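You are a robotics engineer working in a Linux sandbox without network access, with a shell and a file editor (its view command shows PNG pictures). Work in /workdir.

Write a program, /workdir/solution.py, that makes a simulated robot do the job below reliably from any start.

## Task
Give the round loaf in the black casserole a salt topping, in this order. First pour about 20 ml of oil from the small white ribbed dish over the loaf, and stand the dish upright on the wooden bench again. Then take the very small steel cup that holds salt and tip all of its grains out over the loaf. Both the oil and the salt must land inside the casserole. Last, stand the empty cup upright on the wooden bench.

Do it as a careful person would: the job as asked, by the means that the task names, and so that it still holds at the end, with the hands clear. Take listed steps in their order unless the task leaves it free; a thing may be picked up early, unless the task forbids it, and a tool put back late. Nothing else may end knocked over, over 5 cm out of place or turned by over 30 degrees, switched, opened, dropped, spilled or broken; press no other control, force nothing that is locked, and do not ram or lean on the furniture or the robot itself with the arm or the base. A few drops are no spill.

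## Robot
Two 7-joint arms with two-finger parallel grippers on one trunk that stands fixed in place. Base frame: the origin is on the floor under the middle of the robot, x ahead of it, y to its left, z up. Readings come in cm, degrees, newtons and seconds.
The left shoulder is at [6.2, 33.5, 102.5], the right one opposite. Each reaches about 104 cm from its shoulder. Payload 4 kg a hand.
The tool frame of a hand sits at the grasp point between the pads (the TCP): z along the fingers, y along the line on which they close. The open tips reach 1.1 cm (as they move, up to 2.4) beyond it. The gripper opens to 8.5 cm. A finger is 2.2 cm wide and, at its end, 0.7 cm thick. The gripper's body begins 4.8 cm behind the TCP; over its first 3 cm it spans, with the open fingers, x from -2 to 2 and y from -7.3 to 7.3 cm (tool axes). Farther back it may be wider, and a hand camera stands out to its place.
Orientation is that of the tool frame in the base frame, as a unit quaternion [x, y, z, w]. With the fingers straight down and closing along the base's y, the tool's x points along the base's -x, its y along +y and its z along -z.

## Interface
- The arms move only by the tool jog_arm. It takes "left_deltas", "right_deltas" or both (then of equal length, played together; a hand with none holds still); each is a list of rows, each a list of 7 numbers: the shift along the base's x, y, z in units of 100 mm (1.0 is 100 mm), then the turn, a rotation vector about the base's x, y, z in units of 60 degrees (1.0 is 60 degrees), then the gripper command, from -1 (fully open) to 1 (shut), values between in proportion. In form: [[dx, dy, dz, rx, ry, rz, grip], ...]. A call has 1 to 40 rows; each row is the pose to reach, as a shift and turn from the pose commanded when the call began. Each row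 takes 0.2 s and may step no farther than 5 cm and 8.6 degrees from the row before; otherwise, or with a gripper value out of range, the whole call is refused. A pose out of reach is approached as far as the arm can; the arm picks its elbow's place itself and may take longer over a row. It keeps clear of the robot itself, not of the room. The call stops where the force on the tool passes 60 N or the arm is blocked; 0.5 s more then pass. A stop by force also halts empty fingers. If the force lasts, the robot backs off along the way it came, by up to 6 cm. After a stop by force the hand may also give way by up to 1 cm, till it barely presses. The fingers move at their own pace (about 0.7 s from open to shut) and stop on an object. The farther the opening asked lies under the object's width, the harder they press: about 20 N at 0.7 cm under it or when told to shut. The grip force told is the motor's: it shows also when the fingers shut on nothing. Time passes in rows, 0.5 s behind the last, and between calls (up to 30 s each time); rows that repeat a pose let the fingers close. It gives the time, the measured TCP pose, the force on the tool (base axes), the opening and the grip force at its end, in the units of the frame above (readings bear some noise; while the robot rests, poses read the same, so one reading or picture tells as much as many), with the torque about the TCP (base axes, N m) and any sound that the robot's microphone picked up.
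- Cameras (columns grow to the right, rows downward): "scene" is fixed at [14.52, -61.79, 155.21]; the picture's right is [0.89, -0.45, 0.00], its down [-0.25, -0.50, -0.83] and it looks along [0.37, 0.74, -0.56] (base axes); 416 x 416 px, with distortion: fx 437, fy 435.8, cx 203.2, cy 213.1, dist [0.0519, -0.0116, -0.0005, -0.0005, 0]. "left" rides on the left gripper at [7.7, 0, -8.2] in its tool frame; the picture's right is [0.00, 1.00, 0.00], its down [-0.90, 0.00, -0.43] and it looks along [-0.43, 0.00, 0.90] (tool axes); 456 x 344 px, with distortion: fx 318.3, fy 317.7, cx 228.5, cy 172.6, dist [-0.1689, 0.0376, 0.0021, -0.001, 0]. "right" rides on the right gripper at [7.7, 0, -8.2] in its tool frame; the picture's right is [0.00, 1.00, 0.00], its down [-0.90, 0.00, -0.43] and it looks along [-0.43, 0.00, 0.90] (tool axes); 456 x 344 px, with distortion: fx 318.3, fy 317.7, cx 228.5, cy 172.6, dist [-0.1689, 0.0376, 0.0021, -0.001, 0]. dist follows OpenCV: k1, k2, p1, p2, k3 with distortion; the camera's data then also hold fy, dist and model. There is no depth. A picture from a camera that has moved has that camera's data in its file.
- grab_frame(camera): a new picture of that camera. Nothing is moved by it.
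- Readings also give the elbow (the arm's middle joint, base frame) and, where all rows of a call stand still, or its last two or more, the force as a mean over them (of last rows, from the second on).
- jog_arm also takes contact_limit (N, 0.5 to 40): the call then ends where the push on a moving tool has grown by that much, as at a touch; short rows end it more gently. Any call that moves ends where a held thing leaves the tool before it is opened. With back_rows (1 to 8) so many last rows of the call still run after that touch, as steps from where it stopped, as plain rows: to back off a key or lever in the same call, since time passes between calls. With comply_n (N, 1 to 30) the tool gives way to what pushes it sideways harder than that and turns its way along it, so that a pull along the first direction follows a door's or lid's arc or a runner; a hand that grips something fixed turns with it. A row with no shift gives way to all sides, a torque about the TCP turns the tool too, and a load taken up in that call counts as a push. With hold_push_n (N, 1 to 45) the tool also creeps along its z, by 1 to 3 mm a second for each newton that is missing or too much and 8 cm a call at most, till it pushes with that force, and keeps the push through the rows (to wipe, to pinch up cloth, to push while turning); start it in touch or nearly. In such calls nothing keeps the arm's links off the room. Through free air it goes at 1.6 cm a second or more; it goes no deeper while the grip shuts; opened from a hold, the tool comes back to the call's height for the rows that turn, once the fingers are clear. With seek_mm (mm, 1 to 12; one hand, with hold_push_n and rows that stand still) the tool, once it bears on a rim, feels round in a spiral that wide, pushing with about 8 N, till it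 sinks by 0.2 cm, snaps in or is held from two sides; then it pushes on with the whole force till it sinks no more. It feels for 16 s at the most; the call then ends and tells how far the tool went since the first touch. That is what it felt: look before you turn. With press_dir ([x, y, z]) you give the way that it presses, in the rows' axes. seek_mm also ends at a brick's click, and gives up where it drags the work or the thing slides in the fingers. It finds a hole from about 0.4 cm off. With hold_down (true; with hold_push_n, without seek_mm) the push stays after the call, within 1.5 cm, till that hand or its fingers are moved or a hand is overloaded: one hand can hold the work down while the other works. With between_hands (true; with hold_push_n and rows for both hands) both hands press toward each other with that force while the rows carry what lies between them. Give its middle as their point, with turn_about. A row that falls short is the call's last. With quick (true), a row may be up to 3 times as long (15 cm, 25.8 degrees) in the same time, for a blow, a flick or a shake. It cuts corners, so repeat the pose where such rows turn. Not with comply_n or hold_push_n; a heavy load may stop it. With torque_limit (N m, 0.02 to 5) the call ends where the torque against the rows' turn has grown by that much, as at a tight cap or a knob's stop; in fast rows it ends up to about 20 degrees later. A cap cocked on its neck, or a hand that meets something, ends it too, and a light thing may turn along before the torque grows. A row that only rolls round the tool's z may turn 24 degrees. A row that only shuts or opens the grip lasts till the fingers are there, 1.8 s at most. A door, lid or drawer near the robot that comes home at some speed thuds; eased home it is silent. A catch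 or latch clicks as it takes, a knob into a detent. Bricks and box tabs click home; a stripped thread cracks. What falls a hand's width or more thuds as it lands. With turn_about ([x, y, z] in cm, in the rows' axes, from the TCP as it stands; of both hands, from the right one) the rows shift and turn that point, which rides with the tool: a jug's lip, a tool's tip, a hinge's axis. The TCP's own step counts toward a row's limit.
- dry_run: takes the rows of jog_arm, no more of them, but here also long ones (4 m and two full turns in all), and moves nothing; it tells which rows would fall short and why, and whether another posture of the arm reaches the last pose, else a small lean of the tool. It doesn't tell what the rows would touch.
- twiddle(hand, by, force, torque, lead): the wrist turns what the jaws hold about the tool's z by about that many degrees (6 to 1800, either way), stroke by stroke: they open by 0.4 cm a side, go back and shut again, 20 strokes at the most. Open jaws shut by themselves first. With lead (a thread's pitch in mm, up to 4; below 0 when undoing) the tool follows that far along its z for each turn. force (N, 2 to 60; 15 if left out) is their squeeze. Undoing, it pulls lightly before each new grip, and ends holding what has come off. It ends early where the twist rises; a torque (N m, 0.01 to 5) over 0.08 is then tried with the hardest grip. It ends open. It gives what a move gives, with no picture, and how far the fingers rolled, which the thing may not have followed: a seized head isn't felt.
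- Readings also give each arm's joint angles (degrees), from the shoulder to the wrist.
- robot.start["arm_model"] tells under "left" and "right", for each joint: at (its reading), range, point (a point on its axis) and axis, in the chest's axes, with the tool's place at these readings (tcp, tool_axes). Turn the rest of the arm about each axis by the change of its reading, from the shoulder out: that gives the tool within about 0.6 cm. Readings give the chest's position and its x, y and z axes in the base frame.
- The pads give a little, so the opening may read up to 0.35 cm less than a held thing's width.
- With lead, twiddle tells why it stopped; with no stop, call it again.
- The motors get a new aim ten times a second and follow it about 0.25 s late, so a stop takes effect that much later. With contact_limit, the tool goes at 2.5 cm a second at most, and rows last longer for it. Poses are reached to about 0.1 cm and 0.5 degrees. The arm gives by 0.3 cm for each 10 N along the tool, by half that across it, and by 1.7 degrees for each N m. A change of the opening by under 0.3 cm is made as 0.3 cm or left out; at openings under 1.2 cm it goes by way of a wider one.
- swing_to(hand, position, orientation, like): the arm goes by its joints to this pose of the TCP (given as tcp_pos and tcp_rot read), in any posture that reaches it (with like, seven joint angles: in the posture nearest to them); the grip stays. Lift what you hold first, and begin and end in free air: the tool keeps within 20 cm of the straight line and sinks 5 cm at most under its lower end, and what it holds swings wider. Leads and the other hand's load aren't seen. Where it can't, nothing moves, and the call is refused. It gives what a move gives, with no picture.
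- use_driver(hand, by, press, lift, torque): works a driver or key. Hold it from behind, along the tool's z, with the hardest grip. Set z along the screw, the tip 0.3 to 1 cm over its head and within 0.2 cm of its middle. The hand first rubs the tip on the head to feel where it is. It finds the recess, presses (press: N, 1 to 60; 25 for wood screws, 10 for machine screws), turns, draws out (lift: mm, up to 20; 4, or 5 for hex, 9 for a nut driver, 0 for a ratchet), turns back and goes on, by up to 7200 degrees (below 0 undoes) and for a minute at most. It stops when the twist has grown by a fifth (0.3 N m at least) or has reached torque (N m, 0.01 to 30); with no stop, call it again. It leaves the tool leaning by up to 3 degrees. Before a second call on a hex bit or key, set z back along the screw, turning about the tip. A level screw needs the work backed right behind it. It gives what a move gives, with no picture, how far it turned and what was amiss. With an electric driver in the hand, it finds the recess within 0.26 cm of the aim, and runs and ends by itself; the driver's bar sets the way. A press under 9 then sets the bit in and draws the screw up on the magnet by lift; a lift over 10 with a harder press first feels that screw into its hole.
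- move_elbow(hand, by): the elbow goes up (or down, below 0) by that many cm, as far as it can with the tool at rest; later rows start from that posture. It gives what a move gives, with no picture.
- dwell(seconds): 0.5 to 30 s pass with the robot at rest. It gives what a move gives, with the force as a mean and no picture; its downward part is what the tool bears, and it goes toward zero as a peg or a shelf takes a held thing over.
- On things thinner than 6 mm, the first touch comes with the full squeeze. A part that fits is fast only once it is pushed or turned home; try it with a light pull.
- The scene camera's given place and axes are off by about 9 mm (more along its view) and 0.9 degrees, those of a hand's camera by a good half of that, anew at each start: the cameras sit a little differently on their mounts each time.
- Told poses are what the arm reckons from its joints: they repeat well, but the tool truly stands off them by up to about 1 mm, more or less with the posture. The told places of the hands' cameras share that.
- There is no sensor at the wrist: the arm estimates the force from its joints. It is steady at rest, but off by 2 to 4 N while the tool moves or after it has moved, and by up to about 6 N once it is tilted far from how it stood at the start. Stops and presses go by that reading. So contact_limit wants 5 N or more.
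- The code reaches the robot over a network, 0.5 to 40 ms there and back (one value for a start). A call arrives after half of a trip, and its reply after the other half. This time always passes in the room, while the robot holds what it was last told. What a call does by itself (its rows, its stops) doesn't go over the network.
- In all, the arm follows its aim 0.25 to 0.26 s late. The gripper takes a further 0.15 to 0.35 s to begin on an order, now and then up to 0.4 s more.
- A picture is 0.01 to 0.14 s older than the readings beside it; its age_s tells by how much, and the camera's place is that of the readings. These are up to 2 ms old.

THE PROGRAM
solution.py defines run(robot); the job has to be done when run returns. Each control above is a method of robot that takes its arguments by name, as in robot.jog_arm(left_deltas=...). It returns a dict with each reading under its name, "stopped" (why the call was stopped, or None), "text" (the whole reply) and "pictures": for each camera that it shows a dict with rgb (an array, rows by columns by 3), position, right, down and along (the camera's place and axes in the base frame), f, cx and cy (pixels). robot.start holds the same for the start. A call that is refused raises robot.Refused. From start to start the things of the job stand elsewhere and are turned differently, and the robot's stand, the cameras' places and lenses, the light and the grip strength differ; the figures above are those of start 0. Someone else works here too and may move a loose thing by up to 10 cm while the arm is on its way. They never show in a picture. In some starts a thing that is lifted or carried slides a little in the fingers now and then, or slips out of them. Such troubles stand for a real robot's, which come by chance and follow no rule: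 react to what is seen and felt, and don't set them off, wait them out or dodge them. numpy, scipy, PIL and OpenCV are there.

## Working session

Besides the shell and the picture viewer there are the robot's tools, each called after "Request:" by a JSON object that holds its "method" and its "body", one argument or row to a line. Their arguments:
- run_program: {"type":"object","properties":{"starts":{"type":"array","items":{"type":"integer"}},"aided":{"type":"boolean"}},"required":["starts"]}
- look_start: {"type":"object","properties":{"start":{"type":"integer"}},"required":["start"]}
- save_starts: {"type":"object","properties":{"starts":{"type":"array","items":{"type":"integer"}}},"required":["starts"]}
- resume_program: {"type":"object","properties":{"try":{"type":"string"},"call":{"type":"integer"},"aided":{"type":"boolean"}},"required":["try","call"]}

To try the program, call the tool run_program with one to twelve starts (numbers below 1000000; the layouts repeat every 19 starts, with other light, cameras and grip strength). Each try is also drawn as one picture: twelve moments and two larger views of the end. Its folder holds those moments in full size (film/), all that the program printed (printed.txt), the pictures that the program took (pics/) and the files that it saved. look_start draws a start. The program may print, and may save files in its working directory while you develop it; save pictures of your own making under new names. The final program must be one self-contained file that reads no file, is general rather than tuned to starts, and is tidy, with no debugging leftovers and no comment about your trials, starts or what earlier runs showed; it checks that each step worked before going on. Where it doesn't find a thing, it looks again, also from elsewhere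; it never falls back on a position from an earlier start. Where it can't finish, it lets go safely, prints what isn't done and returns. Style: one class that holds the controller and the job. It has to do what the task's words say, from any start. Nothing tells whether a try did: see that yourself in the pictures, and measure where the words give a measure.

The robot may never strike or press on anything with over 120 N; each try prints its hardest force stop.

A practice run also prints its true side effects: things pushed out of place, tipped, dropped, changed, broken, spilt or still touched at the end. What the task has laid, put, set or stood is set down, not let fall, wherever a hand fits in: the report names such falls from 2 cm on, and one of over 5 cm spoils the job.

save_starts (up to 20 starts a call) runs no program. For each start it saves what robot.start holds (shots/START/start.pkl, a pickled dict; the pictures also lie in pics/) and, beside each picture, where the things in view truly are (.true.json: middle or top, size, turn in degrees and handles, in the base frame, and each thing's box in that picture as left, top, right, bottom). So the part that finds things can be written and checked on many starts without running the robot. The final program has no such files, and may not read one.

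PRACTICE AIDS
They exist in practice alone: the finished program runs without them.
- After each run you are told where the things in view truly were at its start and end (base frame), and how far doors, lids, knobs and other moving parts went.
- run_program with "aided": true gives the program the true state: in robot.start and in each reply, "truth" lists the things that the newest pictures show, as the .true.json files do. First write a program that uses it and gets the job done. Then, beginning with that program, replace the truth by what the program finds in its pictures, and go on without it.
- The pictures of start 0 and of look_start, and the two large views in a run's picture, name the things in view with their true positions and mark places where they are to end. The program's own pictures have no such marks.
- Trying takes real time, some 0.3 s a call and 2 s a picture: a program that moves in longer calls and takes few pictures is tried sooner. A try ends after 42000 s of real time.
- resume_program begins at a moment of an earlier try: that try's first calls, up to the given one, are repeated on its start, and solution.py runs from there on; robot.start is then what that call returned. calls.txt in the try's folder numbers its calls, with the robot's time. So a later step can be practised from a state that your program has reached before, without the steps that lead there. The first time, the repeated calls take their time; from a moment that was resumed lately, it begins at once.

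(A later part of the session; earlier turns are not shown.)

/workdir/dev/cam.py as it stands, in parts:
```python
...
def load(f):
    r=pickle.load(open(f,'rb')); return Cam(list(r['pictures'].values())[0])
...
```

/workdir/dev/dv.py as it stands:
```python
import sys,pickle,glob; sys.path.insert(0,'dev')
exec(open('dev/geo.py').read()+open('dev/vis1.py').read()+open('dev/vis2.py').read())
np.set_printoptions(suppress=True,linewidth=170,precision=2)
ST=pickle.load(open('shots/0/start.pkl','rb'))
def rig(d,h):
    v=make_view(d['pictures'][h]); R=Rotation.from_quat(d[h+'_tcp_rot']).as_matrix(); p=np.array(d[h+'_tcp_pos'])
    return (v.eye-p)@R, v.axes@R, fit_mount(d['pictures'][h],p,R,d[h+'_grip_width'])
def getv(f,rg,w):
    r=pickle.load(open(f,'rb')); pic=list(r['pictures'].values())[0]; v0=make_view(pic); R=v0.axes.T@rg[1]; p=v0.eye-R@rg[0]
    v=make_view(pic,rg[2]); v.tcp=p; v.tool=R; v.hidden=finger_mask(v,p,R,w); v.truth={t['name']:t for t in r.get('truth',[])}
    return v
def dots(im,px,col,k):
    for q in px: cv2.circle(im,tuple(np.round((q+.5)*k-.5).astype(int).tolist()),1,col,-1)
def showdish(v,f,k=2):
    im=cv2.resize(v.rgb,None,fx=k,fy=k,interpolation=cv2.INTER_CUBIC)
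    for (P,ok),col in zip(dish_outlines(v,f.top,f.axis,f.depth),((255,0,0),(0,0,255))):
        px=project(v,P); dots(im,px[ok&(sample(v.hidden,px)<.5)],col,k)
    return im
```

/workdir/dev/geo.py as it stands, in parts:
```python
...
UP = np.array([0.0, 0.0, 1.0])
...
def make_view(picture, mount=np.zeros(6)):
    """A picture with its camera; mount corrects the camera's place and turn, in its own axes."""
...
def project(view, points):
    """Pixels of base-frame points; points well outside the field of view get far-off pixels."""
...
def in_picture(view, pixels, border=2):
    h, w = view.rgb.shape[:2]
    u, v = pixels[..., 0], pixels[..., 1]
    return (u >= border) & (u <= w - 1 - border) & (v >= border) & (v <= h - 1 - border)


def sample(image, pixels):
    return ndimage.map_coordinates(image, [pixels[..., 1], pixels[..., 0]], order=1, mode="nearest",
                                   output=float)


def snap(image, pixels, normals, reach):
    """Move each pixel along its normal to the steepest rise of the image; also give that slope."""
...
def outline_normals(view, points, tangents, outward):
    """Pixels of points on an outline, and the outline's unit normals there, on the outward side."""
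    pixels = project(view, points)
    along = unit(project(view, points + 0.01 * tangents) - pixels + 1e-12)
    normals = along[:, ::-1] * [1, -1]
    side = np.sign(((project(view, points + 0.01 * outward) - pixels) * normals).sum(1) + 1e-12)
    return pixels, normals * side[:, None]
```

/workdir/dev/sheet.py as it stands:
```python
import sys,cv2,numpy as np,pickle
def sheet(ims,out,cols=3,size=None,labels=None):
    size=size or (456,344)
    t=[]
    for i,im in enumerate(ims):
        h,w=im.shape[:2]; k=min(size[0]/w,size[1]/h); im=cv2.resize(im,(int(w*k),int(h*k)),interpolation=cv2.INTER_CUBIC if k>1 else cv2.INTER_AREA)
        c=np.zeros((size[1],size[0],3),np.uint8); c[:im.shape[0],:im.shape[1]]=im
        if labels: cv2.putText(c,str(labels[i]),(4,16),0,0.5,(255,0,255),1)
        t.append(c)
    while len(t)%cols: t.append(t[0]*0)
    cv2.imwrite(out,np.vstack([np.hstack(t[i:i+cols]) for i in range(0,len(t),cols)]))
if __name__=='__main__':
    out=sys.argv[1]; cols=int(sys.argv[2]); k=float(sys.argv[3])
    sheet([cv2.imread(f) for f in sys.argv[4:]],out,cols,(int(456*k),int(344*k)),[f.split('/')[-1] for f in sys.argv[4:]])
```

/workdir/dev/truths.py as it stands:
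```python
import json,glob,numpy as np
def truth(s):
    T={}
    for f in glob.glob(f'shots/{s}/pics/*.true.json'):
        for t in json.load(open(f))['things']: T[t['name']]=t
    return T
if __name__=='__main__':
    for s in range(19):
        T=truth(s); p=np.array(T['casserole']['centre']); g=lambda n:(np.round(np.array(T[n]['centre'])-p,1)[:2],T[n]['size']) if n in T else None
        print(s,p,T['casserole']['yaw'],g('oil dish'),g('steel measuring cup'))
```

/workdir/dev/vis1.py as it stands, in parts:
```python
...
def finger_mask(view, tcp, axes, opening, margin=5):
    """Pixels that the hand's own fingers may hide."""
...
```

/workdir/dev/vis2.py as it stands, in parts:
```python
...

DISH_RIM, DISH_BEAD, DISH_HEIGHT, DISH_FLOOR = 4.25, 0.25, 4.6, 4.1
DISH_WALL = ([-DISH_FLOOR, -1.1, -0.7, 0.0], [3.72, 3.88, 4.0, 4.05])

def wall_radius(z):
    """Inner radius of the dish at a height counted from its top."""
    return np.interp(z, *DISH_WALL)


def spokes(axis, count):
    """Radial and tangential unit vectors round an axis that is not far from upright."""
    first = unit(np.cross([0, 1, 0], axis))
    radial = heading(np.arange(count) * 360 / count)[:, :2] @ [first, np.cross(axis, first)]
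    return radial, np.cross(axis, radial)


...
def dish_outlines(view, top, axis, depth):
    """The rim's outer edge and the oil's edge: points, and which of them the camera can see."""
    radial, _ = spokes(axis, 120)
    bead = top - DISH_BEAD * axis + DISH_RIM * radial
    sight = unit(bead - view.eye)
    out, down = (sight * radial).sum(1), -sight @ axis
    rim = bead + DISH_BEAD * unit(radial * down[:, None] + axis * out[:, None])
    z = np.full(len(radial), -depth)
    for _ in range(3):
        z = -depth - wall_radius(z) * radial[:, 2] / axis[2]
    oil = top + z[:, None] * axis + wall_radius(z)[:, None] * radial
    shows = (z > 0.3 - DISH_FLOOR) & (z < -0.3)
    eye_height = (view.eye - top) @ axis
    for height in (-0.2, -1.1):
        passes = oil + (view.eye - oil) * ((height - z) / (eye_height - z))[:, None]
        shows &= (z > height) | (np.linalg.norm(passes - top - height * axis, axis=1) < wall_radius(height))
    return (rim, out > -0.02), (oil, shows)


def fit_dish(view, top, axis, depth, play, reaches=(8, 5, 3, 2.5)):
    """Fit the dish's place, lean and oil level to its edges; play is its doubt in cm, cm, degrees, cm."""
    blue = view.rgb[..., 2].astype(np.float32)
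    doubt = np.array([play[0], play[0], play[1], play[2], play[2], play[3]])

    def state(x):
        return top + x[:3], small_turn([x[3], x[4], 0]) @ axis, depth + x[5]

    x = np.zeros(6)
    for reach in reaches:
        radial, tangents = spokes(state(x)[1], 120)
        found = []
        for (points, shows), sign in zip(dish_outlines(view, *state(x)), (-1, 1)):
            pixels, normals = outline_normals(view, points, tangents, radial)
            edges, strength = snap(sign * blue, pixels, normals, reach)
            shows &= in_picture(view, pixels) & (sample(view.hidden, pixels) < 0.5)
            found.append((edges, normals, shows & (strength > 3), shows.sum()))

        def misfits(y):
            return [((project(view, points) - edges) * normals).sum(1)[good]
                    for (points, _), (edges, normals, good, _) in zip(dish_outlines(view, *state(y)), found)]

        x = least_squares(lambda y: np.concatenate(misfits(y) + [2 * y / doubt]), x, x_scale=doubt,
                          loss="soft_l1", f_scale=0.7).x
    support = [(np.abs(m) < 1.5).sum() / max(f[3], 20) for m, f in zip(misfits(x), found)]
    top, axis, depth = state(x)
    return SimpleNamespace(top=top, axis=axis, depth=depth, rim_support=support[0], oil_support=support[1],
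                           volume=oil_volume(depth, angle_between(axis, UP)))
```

View /workdir/dev/v.png

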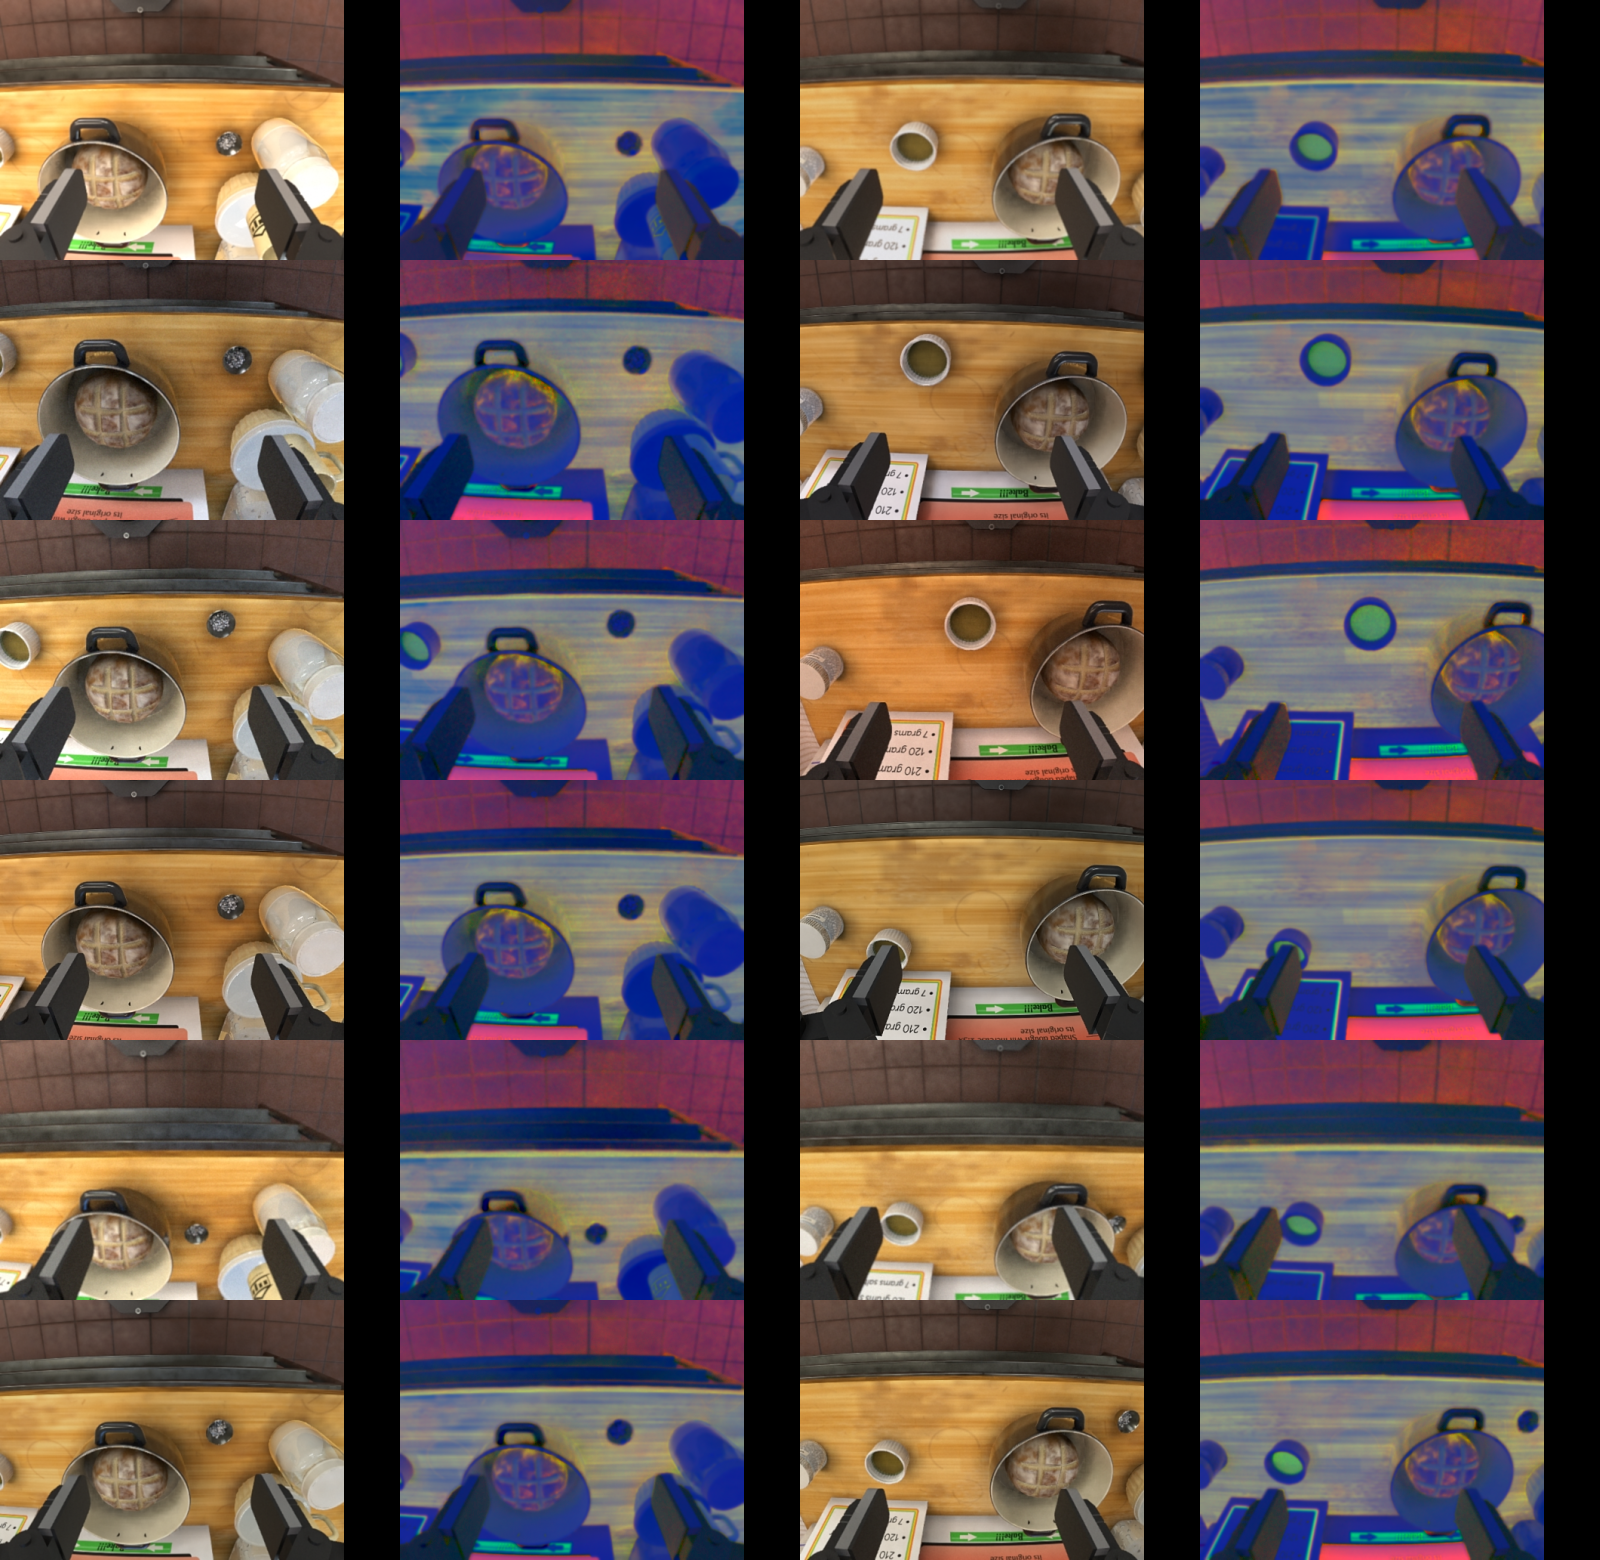

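```bash
cd /workdir; cat > dev/vis3.py <<'EOF'


# ---------------------------------------------------------------- things on the bench

POT_RIM, POT_HEIGHT, POT_HANDLES = 12.1, 11.1, 15.4
CUP_RIM, CUP_HEIGHT = 2.68, 3.1
CELL = 0.3
PLAN = np.mgrid[20:90:CELL, -75:75:CELL].transpose(1, 2, 0)


def tints(rgb):
    """Redness, yellowness and brightness of each pixel, as logarithms."""
    r, g, b = np.log(cv2.GaussianBlur(rgb, (0, 0), 1.0).astype(np.float32) + 4).transpose(2, 0, 1)
    return np.stack([r - g, g - b, g])


def wood_tint(rgb):
    red, yellow, bright = tint = tints(rgb)
    likely = (yellow > 0.35) & (red > 0.08) & (bright > np.percentile(bright, 50)) & (rgb[..., 0] < 250)
    return np.median(tint[:, likely], axis=1)


def sort_colours(view, wood):
    """Mark the view's pixels as grey, oil or wood, judged against this camera's wood colour."""
    red, yellow, bright = tints(view.rgb) - wood[:, None, None]
    view.yellow = yellow
    view.grey = yellow < -0.25
    view.oil = (yellow > -0.15) & (red < -0.12) & (bright < 0.0) & (view.rgb[..., 0] < 240)
    view.wood = ~view.grey & ~view.oil & (bright > -0.9) & (red < 0.2)


def plan_view(view, z, *masks):
    """Masks of the picture laid on the level plane at height z; the first result is what is seen."""
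    pixels = project(view, np.dstack([PLAN, np.full(PLAN.shape[:2], z)])).astype(np.float32)
    seen, *laid = (cv2.remap(mask.astype(np.float32), pixels, None, cv2.INTER_LINEAR)
                   for mask in (~view.hidden, *masks))
    return [seen] + [layer * seen for layer in laid]


def ring_share(layer, seen, inner, outer):
    """For each cell, the share of the ring round it that the layer covers."""
    n = int(outer / CELL)
    r = CELL * np.hypot(*np.mgrid[-n:n + 1, -n:n + 1])
    ring = ((r >= inner) & (r <= outer)).astype(np.float32)
    covered, visible = (cv2.filter2D(m, -1, ring / ring.sum(), borderType=cv2.BORDER_CONSTANT)
                        for m in (layer, seen))
    return covered / np.maximum(visible, 0.6)


def best_cells(score, z, least, count=3):
    """The places where a score peaks, the best first."""
    peaks = np.argwhere((score > least) & (score == ndimage.maximum_filter(score, 15)))
    peaks = sorted(peaks, key=lambda cell: -score[tuple(cell)])[:count]
    return [np.r_[PLAN[tuple(cell)], z] for cell in peaks]


def fit_ring(views, images, centre, axis, radius, doubt, reaches):
    """Fit a circle's centre to edges where the images rise outward; also give the share that fits."""
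    radial, tangents = spokes(axis, 120)
    x = np.zeros(3)
    for reach in reaches:
        found = []
        for view, image in zip(views, images):
            pixels, normals = outline_normals(view, centre + x + radius * radial, tangents, radial)
            edges, strength = snap(image, pixels, normals, reach)
            shows = in_picture(view, pixels) & (sample(view.hidden, pixels) < 0.5)
            found.append((view, edges, normals, shows & (strength > 2), shows.sum()))

        def misfit(y):
            return np.concatenate([((project(view, centre + y + radius * radial) - edges) * normals).sum(1)[good]
                                   for view, edges, normals, good, _ in found])

        x = least_squares(lambda y: np.r_[misfit(y), 2 * y / doubt], x, loss="cauchy", f_scale=1.0).x
    return centre + x, (np.abs(misfit(x)) < 2).sum() / max(sum(f[4] for f in found), 50)


def find_pot(views, heights):
    """The middle of the casserole's rim, or None: a pale ring with the loaf in it."""
    best, centre = 0.3, None
    for z in heights:
        seen, grey, wood = np.mean([plan_view(view, z, view.grey, view.wood) for view in views], axis=0)
        score = (ring_share(grey, seen, POT_RIM - 1.2, POT_RIM - 0.2)
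                 - ring_share(grey, seen, POT_RIM + 0.4, POT_RIM + 1.4) - ring_share(wood, seen, 6, POT_RIM - 1))
        if score.max() > best:
            best, centre = score.max(), best_cells(score, z, 0)[0]
    if centre is None:
        return None
    centre, support = fit_ring(views, [100 * view.yellow for view in views], centre, UP, POT_RIM, 2.0, (9, 6, 4, 3))
    DEBUG.append((best, support))
    return centre if support > 0.35 else None


def find_cup(view, bench):
    """The middle of the cup's rim, or None: a small dark disc with wood all round it."""
    z = bench + CUP_HEIGHT
    seen, grey, wood = plan_view(view, z, view.grey, view.wood)
    score = ring_share(grey, seen, 0, CUP_RIM - 0.4) * ring_share(wood, seen, CUP_RIM + 0.2, CUP_RIM + 1.0)
    warmth = view.rgb[..., 0].astype(np.float32) - view.rgb[..., 2]
    for guess in best_cells(score, z, 0.4):
        size = view.lens[0, 0] / np.linalg.norm(guess - view.eye)
        centre, support = fit_ring([view], [warmth], guess, UP, CUP_RIM, np.array([1, 1, 0.4]),
                                   (0.6 * size, 0.3 * size, 3, 3))
        DEBUG.append((score.max(), support))
        if support > 0.6 and abs(centre[2] - z) < 1.5:
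            return centre
    return None


def find_dish(view, bench):
    """The dish as fit_dish gives it, or None: a white ring round oil, with wood outside."""
    z = bench + DISH_HEIGHT
    seen, grey, wood, oil = plan_view(view, z, view.grey, view.wood, view.oil)
    score = (ring_share(grey, seen, DISH_RIM - 0.3, DISH_RIM + 0.2)
             * ring_share(wood, seen, DISH_RIM + 0.5, DISH_RIM + 1.2)
             * np.minimum(ring_share(oil, seen, 0, DISH_RIM - 0.6) / 0.25, 1))
    for guess in best_cells(score, z, 0.25):
        size = view.lens[0, 0] / np.linalg.norm(guess - view.eye)
        top = fit_dish(view, guess, UP, None, (1, 0.4, 0.2, 1), (0.7 * size, 0.35 * size, 3)).top
        dish = fit_dish(view, top, UP, oil_depth(view, top, UP), (0.3, 0.4, 0.2, 0.5), (4, 3, 2.5))
        DEBUG.append((score.max(), dish.rim_support, dish.oil_support))
        if dish.rim_support > 0.55 and abs(dish.top[2] - z) < 1.5:
            return dish
    return None
EOF
python3 - <<'EOF'
s=open('/workdir/dev/vis2.py').read()
s=s.replace("4.25, 0.25, 4.6, 4.1","4.25, 0.25, 4.6, 3.75").replace("[3.72, 3.88, 4.0, 4.05]","[3.75, 3.88, 4.0, 4.05]").replace("out > -0.02","out > -0.06")
s=s.replace('''def fit_dish(view, top, axis, depth, play, reaches=(8, 5, 3, 2.5)):
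    """Fit the dish's place, lean and oil level to its edges; play is its doubt in cm, cm, degrees, cm."""
    blue = view.rgb[..., 2].astype(np.float32)
''','''def oil_depth(view, top, axis):
    """Rough depth of the oil under the dish's top: the level whose outline best parts oil from wall."""
    radial, tangents = spokes(axis, 120)
    depths, scores = np.arange(0.8, DISH_FLOOR - 0.2, 0.06), []
    for depth in depths:
        points, shows = dish_outlines(view, top, axis, depth)[1]
        pixels, normals = outline_normals(view, points, tangents, radial)
        shows &= in_picture(view, pixels) & (sample(view.hidden, pixels) < 0.5)
        step = sample(view.yellow, pixels - 1.5 * normals) - sample(view.yellow, pixels + 1.5 * normals)
        scores.append(np.tanh(step[shows] / 0.3).sum())
    return depths[np.argmax(scores)]


def fit_dish(view, top, axis, depth, play, reaches):
    """Fit the dish's place, lean and oil level to its edges, or without a depth to its rim alone.

    play is the doubt of the given state: sideways and in height (cm), in lean (degrees), in depth (cm).
    """
    blue = view.rgb[..., 2].astype(np.float32)
    depth = depth or 2 * DISH_FLOOR
''')
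open('/workdir/dev/vis2.py','w').write(s)
s=open('/workdir/dev/dv.py').read()
s=s.replace("+open('dev/vis2.py').read())","+open('dev/vis2.py').read()+open('dev/vis3.py').read()); DEBUG=[]")
s=s.replace("d[h+'_grip_width'])\ndef getv","d[h+'_grip_width']), wood_tint(v.rgb)\ndef getv").replace("v.truth={t","sort_colours(v,rg[3]); v.truth={t")
s+='''
def startviews(d):
    V={}
    for h in('left','right'):
        rg=rig(d,h); v=make_view(d['pictures'][h],rg[2]); R=Rotation.from_quat(d[h+'_tcp_rot']).as_matrix(); p=np.array(d[h+'_tcp_pos'])
        v.hidden=finger_mask(v,p,R,8.5); sort_colours(v,rg[3]); V[h]=v
    return V
'''
open('/workdir/dev/dv.py','w').write(s)
EOF
cat > dev/t11.py <<'EOF'
exec(open('dev/dv.py').read())
from truths import truth; import time
for s in range(19):
    d=pickle.load(open(f'shots/{s}/start.pkl','rb')); V=startviews(d); T=truth(s); top=lambda n:np.r_[T[n]['centre'][:2],T[n]['foot_top_z'][1]]
    t0=time.time(); DEBUG.clear(); p=find_pot(list(V.values()),np.arange(90,107,2.0)); t1=time.time()
    print(s,'pot',None if p is None else p-top('casserole'),np.array(DEBUG).ravel(),round(t1-t0,2),end=' | ')
    DEBUG.clear(); c=find_cup(V['left'],p[2]-11.1); print('cup',None if c is None else c-top('steel measuring cup'),np.array(DEBUG).ravel(),find_cup(V['right'],87) is not None,end=' | ')
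    DEBUG.clear(); c=find_dish(V['right'],p[2]-11.1); print('dish',None if c is None else (c.top-top('oil dish'),round(c.depth,2),round(c.volume)),np.array(DEBUG).ravel(),find_dish(V['left'],87) is not None,round(time.time()-t1,2))
EOF
python3 dev/t11.py
```

```text
0 pot [-0.36 -0.07 -0.13] [0.66 0.67] 0.51 | cup [-0.19 -0.14 -0.33] [0.99 1.  ] False | dish (array([-0.44, -0.01,  0.24]), np.float64(2.46), 58) [0.26 1.   0.98] False 0.4
1 pot [-0.19 -0.01 -0.01] [0.64 0.68] 0.5 | cup [ 0.02 -0.05 -0.43] [1. 1.] True | dish (array([-0.36,  0.02,  0.27]), np.float64(2.44), 59) [0.41 1.   0.98] False 0.35
2 pot [-0.21  0.17 -0.2 ] [0.62 0.63] 0.55 | cup [-0.1   0.16 -0.42] [1. 1.] False | dish (array([ 0.08, -0.01, -0.16]), np.float64(2.46), 58) [0.74 1.   0.99] True 0.66
3 pot [-0.15 -0.03 -0.04] [0.67 0.73] 0.54 | cup [-0.05 -0.11 -0.18] [1. 1.] True | dish (array([ 0.04, -0.14, -0.29]), np.float64(2.44), 59) [0.85 1.   1.  ] False 0.33
4 pot [-0.31  0.03 -0.16] [0.59 0.62] 0.59 | cup [-0.14  0.05 -0.7 ] [1. 1.] True | dish (array([-0.04, -0.04, -0.05]), np.float64(2.09), 75) [0.31 1.   1.  ] False 0.41
5 pot [-0.26 -0.11  0.19] [0.49 0.6 ] 0.55 | cup [-0.06 -0.16 -0.04] [0.95 1.  ] False | dish (array([-0.14,  0.  ,  0.19]), np.float64(2.06), 76) [0.32 1.   0.98] False 0.45
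6 pot [-0.25  0.08 -0.11] [0.64 0.72] 0.48 | cup [-0.18  0.09 -0.5 ] [1. 1.] False | dish (array([-0.22,  0.06,  0.17]), np.float64(2.68), 48) [0.71 1.   1.  ] True 0.49
7 pot [-0.22 -0.08 -0.02] [0.45 0.5 ] 0.46 | cup [-0.14 -0.12 -0.07] [1. 1.] False | dish None [] False 0.26
8 pot [-0.49  0.03  0.31] [0.64 0.66] 0.54 | cup [-0.1  -0.08 -0.38] [1. 1.] False | dish (array([-0.36,  0.28,  0.16]), np.float64(2.36), 62) [0.78 1.   1.  ] False 0.54
9 pot [-0.05 -0.08 -0.07] [0.65 0.66] 0.49 | cup [ 0.09 -0.14 -0.17] [1. 1.] False | dish (array([-0.13, -0.16,  0.13]), np.float64(2.42), 60) [0.72 1.   0.97] False 0.34
10 pot [-0.21  0.09 -0.08] [0.61 0.67] 0.52 | cup [-0.3  -0.09 -0.25] [1. 1.] False | dish (array([ 0.01,  0.06, -0.13]), np.float64(2.44), 59) [0.9 1.  1. ] False 0.53
11 pot [-0.05 -0.15 -0.44] [0.64 0.65] 0.6 | cup [ 0.   -0.04 -0.5 ] [0.99 1.  ] True | dish (array([ 0.2 , -0.61, -0.25]), np.float64(2.15), 72) [0.27 1.   1.  ] False 0.35
12 pot [-0.33  0.07  0.08] [0.66 0.73] 0.58 | cup [-0.11 -0.05 -0.28] [1. 1.] True | dish None [] False 0.26
13 pot [-0.33  0.05 -0.15] [0.58 0.58] 0.51 | cup [-0.11  0.09 -0.18] [1. 1.] False | dish (array([-0.41, -0.05, -0.13]), np.float64(2.45), 59) [0.7 1.  1. ] True 0.5
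14 pot [-0.14  0.02 -0.39] [0.56 0.46] 0.57 | cup [ 0.2   0.22 -0.52] [0.97 1.  ] True | dish (array([-0.04, -0.19, -0.06]), np.float64(2.68), 48) [0.57 1.   1.  ] False 0.38
15 pot [-0.34  0.25 -0.09] [0.6  0.68] 0.56 | cup [-0.04  0.15 -0.64] [1. 1.] False | dish (array([-0.09,  0.12, -0.18]), np.float64(2.21), 69) [0.74 1.   1.  ] False 0.37
16 pot [-0.09  0.11 -0.15] [0.59 0.62] 0.67 | cup [ 0.07  0.1  -0.26] [0.99 1.  ] True | dish (array([ 0.  , -0.08, -0.26]), np.float64(2.48), 57) [0.72 1.   1.  ] True 0.45
17 pot [-0.3  -0.07  0.1 ] [0.64 0.68] 0.53 | cup [-0.21 -0.21 -0.23] [1. 1.] True | dish (array([-0.18,  0.08,  0.27]), np.float64(2.35), 63) [0.34 1.   1.  ] False 0.35
18 pot [ 0.11  0.18 -0.46] [0.54 0.51] 0.59 | cup [ 0.03  0.22 -0.39] [1. 1.] False | dish (array([-0.12, -0.2 ,  0.04]), np.float64(2.19), 70) [0.29 1.   1.  ] False 0.4
```

```bash
cd /workdir; sed -i 's/best_cells(score, z, 0.25)/best_cells(score, z, 0.15)/' dev/vis3.py; cat > dev/t12.py <<'EOF'
exec(open('dev/dv.py').read())
from truths import truth; import os
ims=[]
for run,s,names in [('008_start0',0,'top c0 c1'),('008_start8',8,'top c0 c1 e1')]:
    d=pickle.load(open(f'shots/{s}/start.pkl','rb')); rg=rig(d,'left'); T=truth(s); top=lambda n:np.r_[T[n]['centre'][:2],T[n]['foot_top_z'][1]]
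    for n in names.split():
        v=getv(f'runs/{run}/{n}.pkl',rg,8.5 if n=='top' else 7.05); DEBUG.clear(); c=find_cup(v,87); print(run,n,None if c is None else c-top('steel measuring cup'),np.array(DEBUG).ravel())
        if c is not None:
            im=cv2.resize(v.rgb,None,fx=3,fy=3,interpolation=cv2.INTER_CUBIC); P=c+CUP_RIM*spokes(UP,60)[0]; px=project(v,P); dots(im,px,(0,255,255),3); m=(project(v,c)*3).astype(int); R=int(np.ptp(px[:,0])*1.8)
            ims.append(cv2.resize(cv2.getRectSubPix(im,(2*R,2*R),(float(m[0]),float(m[1]))),(380,380))[:,:,::-1])
    v=getv(f'runs/{run}/e2.pkl',rg,7.05); DEBUG.clear(); print('pot',find_pot([v],[98.1])-top('casserole'),DEBUG)
from sheet import sheet; sheet(ims,'dev/v.png',4,(380,380))
rg=rig(ST,'right')
for f,w in [('002_start0/'+n,8.51) for n in('d0','d1','d2','d3')]+[(f'003_start0/k{i}',8.51) for i in range(6)]+[('003_start0/a0',3.39),('003_start0/a1',3.39),('004_start0/a0',3.39),('004_start0/a1',3.39)]:
    v=getv(f'runs/{f}.pkl',rg,w); DEBUG.clear(); r=find_dish(v,87); print(f,None if r is None else (r.top-[51.4,-25.1,91.6],round(r.depth,3),round(r.volume,1)),np.array(DEBUG).ravel(),v.eye-[51.4,-25.1,91.6])
EOF
python3 dev/t12.py
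```

```text
008_start0 top [ 0.15  0.12 -0.06] [1. 1.]
008_start0 c0 [ 0.12  0.16 -0.07] [1. 1.]
008_start0 c1 [ 0.08  0.04 -0.14] [0.87 0.93]
pot [ 0.2   0.11 -0.05] [(np.float32(0.7728153), np.float64(0.9405940594059405))]
008_start8 top [ 0.23 -0.12 -0.06] [0.98 1.  ]
008_start8 c0 [ 0.09  0.03 -0.05] [1. 1.]
008_start8 c1 [ 0.05  0.03 -0.11] [0.84 1.  ]
008_start8 e1 [ 0.17  0.15 -0.09] [0.94 1.  ]
pot [ 0.14 -0.18 -0.02] [(np.float32(0.7807994), np.float64(0.8627450980392157))]
002_start0/d0 (array([-0.19,  0.07,  0.01]), np.float64(2.533), 54.7) [0.66 1.   0.99] [-5.63  2.79 30.82]
002_start0/d1 (array([-0.14,  0.08,  0.22]), np.float64(2.395), 60.7) [0.77 0.99 0.94] [ 0.31  0.24 15.81]
002_start0/d2 (array([-0.17, -0.05, -0.03]), np.float64(2.34), 63.3) [0.97 1.   0.99] [-7.26  0.21 14.18]
002_start0/d3 (array([-0.15, -0.08, -0.02]), np.float64(2.347), 63.3) [0.27 1.   0.98] [-17.57   0.13  11.67]
003_start0/k0 (array([-0.15,  0.04,  0.18]), np.float64(2.416), 59.8) [0.99 1.   0.94] [-1.25  0.2  16.33]
003_start0/k1 (array([-0.08, -0.01,  0.  ]), np.float64(2.346), 63.3) [0.9 1.  1. ] [-9.31  0.16 13.59]
003_start0/k2 (array([-0.02,  0.11,  0.07]), np.float64(2.4), 60.7) [0.98 1.   1.  ] [ 0.21  1.24 16.3 ]
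003_start0/k3 (array([-0.05,  0.05, -0.05]), np.float64(2.81), 42.1) [0.74 1.   0.36] [ 0.18  9.28 13.45]
003_start0/k4 (array([0.1 , 0.05, 0.03]), np.float64(2.419), 59.8) [0.97 1.   0.96] [ 1.24 -0.21 16.25]
003_start0/k5 (array([0.15, 0.03, 0.06]), np.float64(2.415), 59.8) [0.86 1.   0.92] [ 9.35 -0.04 13.58]
003_start0/a0 (array([-0.06, -0.01, -0.08]), np.float64(2.391), 61.1) [0.68 1.   0.79] [ 4.35  7.16 13.53]
003_start0/a1 (array([-0.01,  0.01, -0.08]), np.float64(2.345), 63.3) [0.5  1.   0.76] [4.35 7.13 8.49]
004_start0/a0 (array([ 0.1 ,  0.05, -0.04]), np.float64(2.997), 33.6) [0.97 1.   0.63] [ 2.66  4.62 15.67]
004_start0/a1 (array([ 0.06,  0.03, -0.05]), np.float64(2.899), 37.8) [0.78 0.97 0.51] [ 2.85  4.59 10.53]
```

View /workdir/dev/v.png

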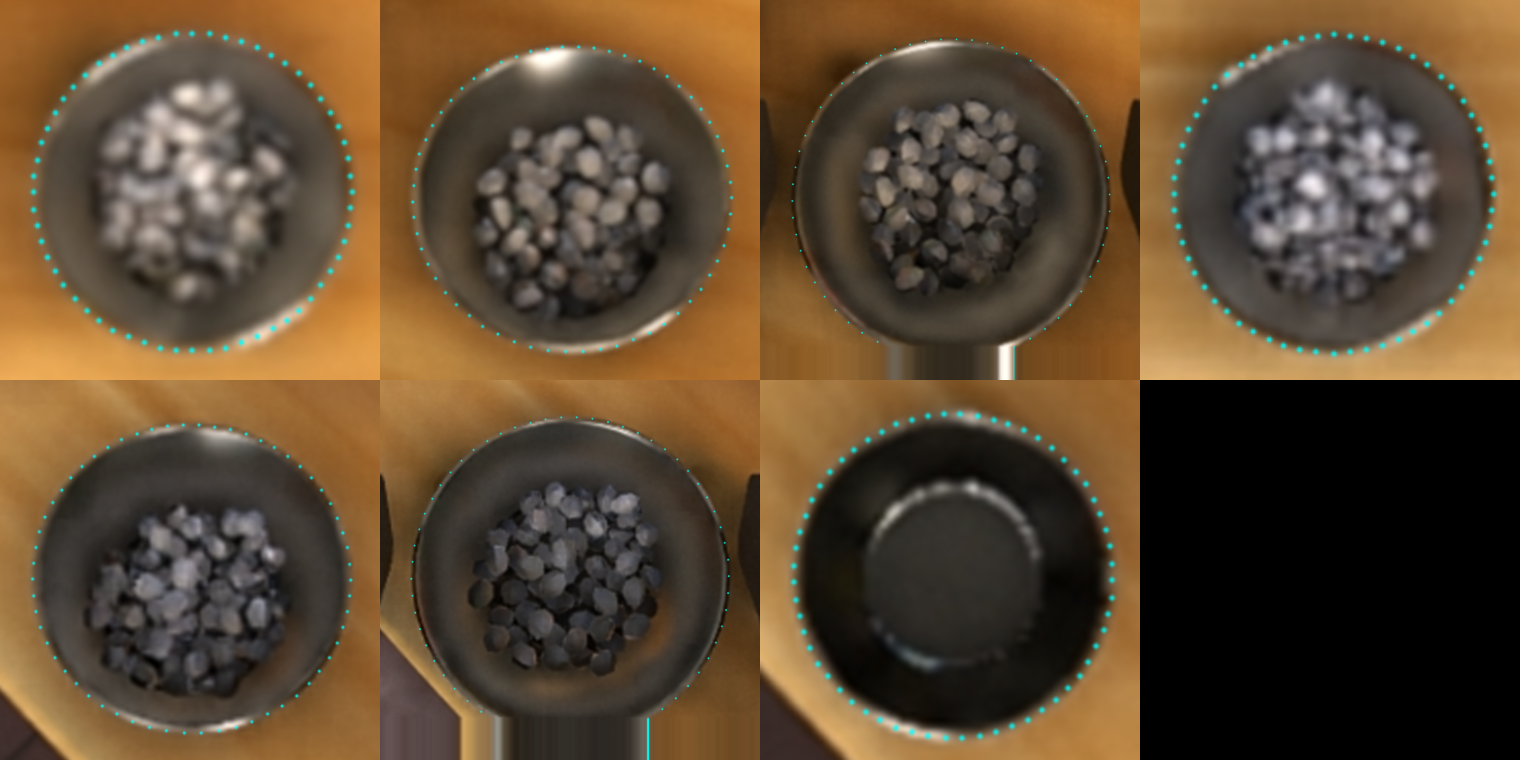

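```bash
cd /workdir; cat > dev/t13.py <<'EOF'
exec(open('dev/dv.py').read())
from sheet import sheet
rg=rig(ST,'right'); ims=[]
for f,w in [('003_start0/k3',8.51),('004_start0/a0',3.39),('004_start0/a1',3.39),('004_start0/a4',.64)]:
    v=getv(f'runs/{f}.pkl',rg,w); r=find_dish(v,87) if w>1 else None
    im=showdish(v,r,2) if r else cv2.resize(v.rgb,None,fx=2,fy=2); c=project(v,r.top)*2 if r else c
    y=cv2.resize(np.clip(128+v.yellow*150,0,255).astype(np.uint8),None,fx=2,fy=2)
    bl=cv2.resize(v.rgb[...,2],None,fx=2,fy=2)
    for x in(im[:,:,::-1],np.dstack([y]*3),np.dstack([bl]*3)): ims.append(cv2.getRectSubPix(np.ascontiguousarray(x),(520,440),(float(c[0]),float(c[1]))))
sheet([ims[3*i+j] for j in range(3) for i in range(4)],'dev/v.png',4,(400,340))
EOF
python3 dev/t13.py
```

```text
(no output)
```

View /workdir/dev/v.png

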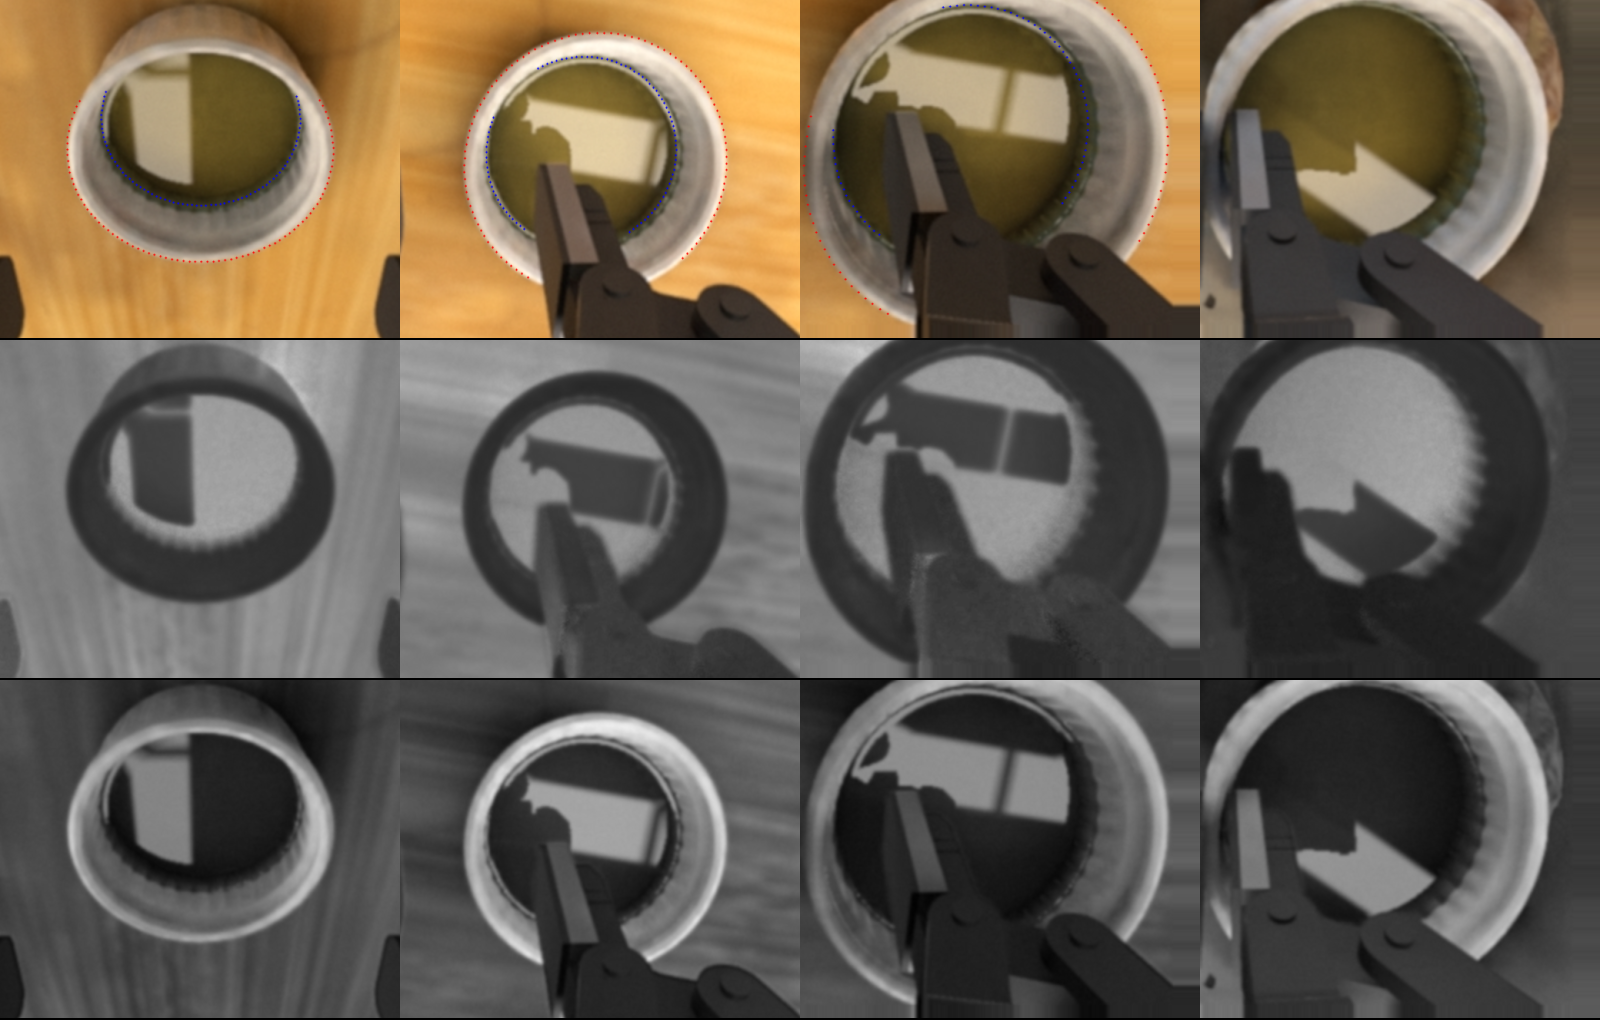

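```bash
cd /workdir; cat > dev/t14.py <<'EOF'
exec(open('dev/dv.py').read())
rg=rig(ST,'right'); ims=[]
for f,w in [('002_start0/d0',8.51),('002_start0/d2',8.51),('002_start0/d3',8.51),('003_start0/k1',8.51),('003_start0/k3',8.51),('003_start0/k5',8.51),('003_start0/a0',3.39),('003_start0/a1',3.39),('004_start0/a0',3.39),('004_start0/a1',3.39)]:
    v=getv(f'runs/{f}.pkl',rg,w); r=find_dish(v,87); radial,_=spokes(UP,720); D=np.arange(0.3,3.7,0.02)
    P=r.top+np.array([-d*UP+wall_radius(-d)*radial for d in D]); px=project(v,P).astype(np.float32)
    im=cv2.remap(v.rgb,px,None,cv2.INTER_CUBIC)[:,:,::-1].copy(); im[int((2.35-.3)/.02),::8]=(0,0,255); cv2.putText(im,f,(2,14),0,.5,(255,0,255)); ims.append(im)
cv2.imwrite('dev/v.png',np.vstack([np.hstack(ims[i:i+2]) for i in range(0,10,2)]))
EOF
python3 dev/t14.py
```

```text
(no output)
```

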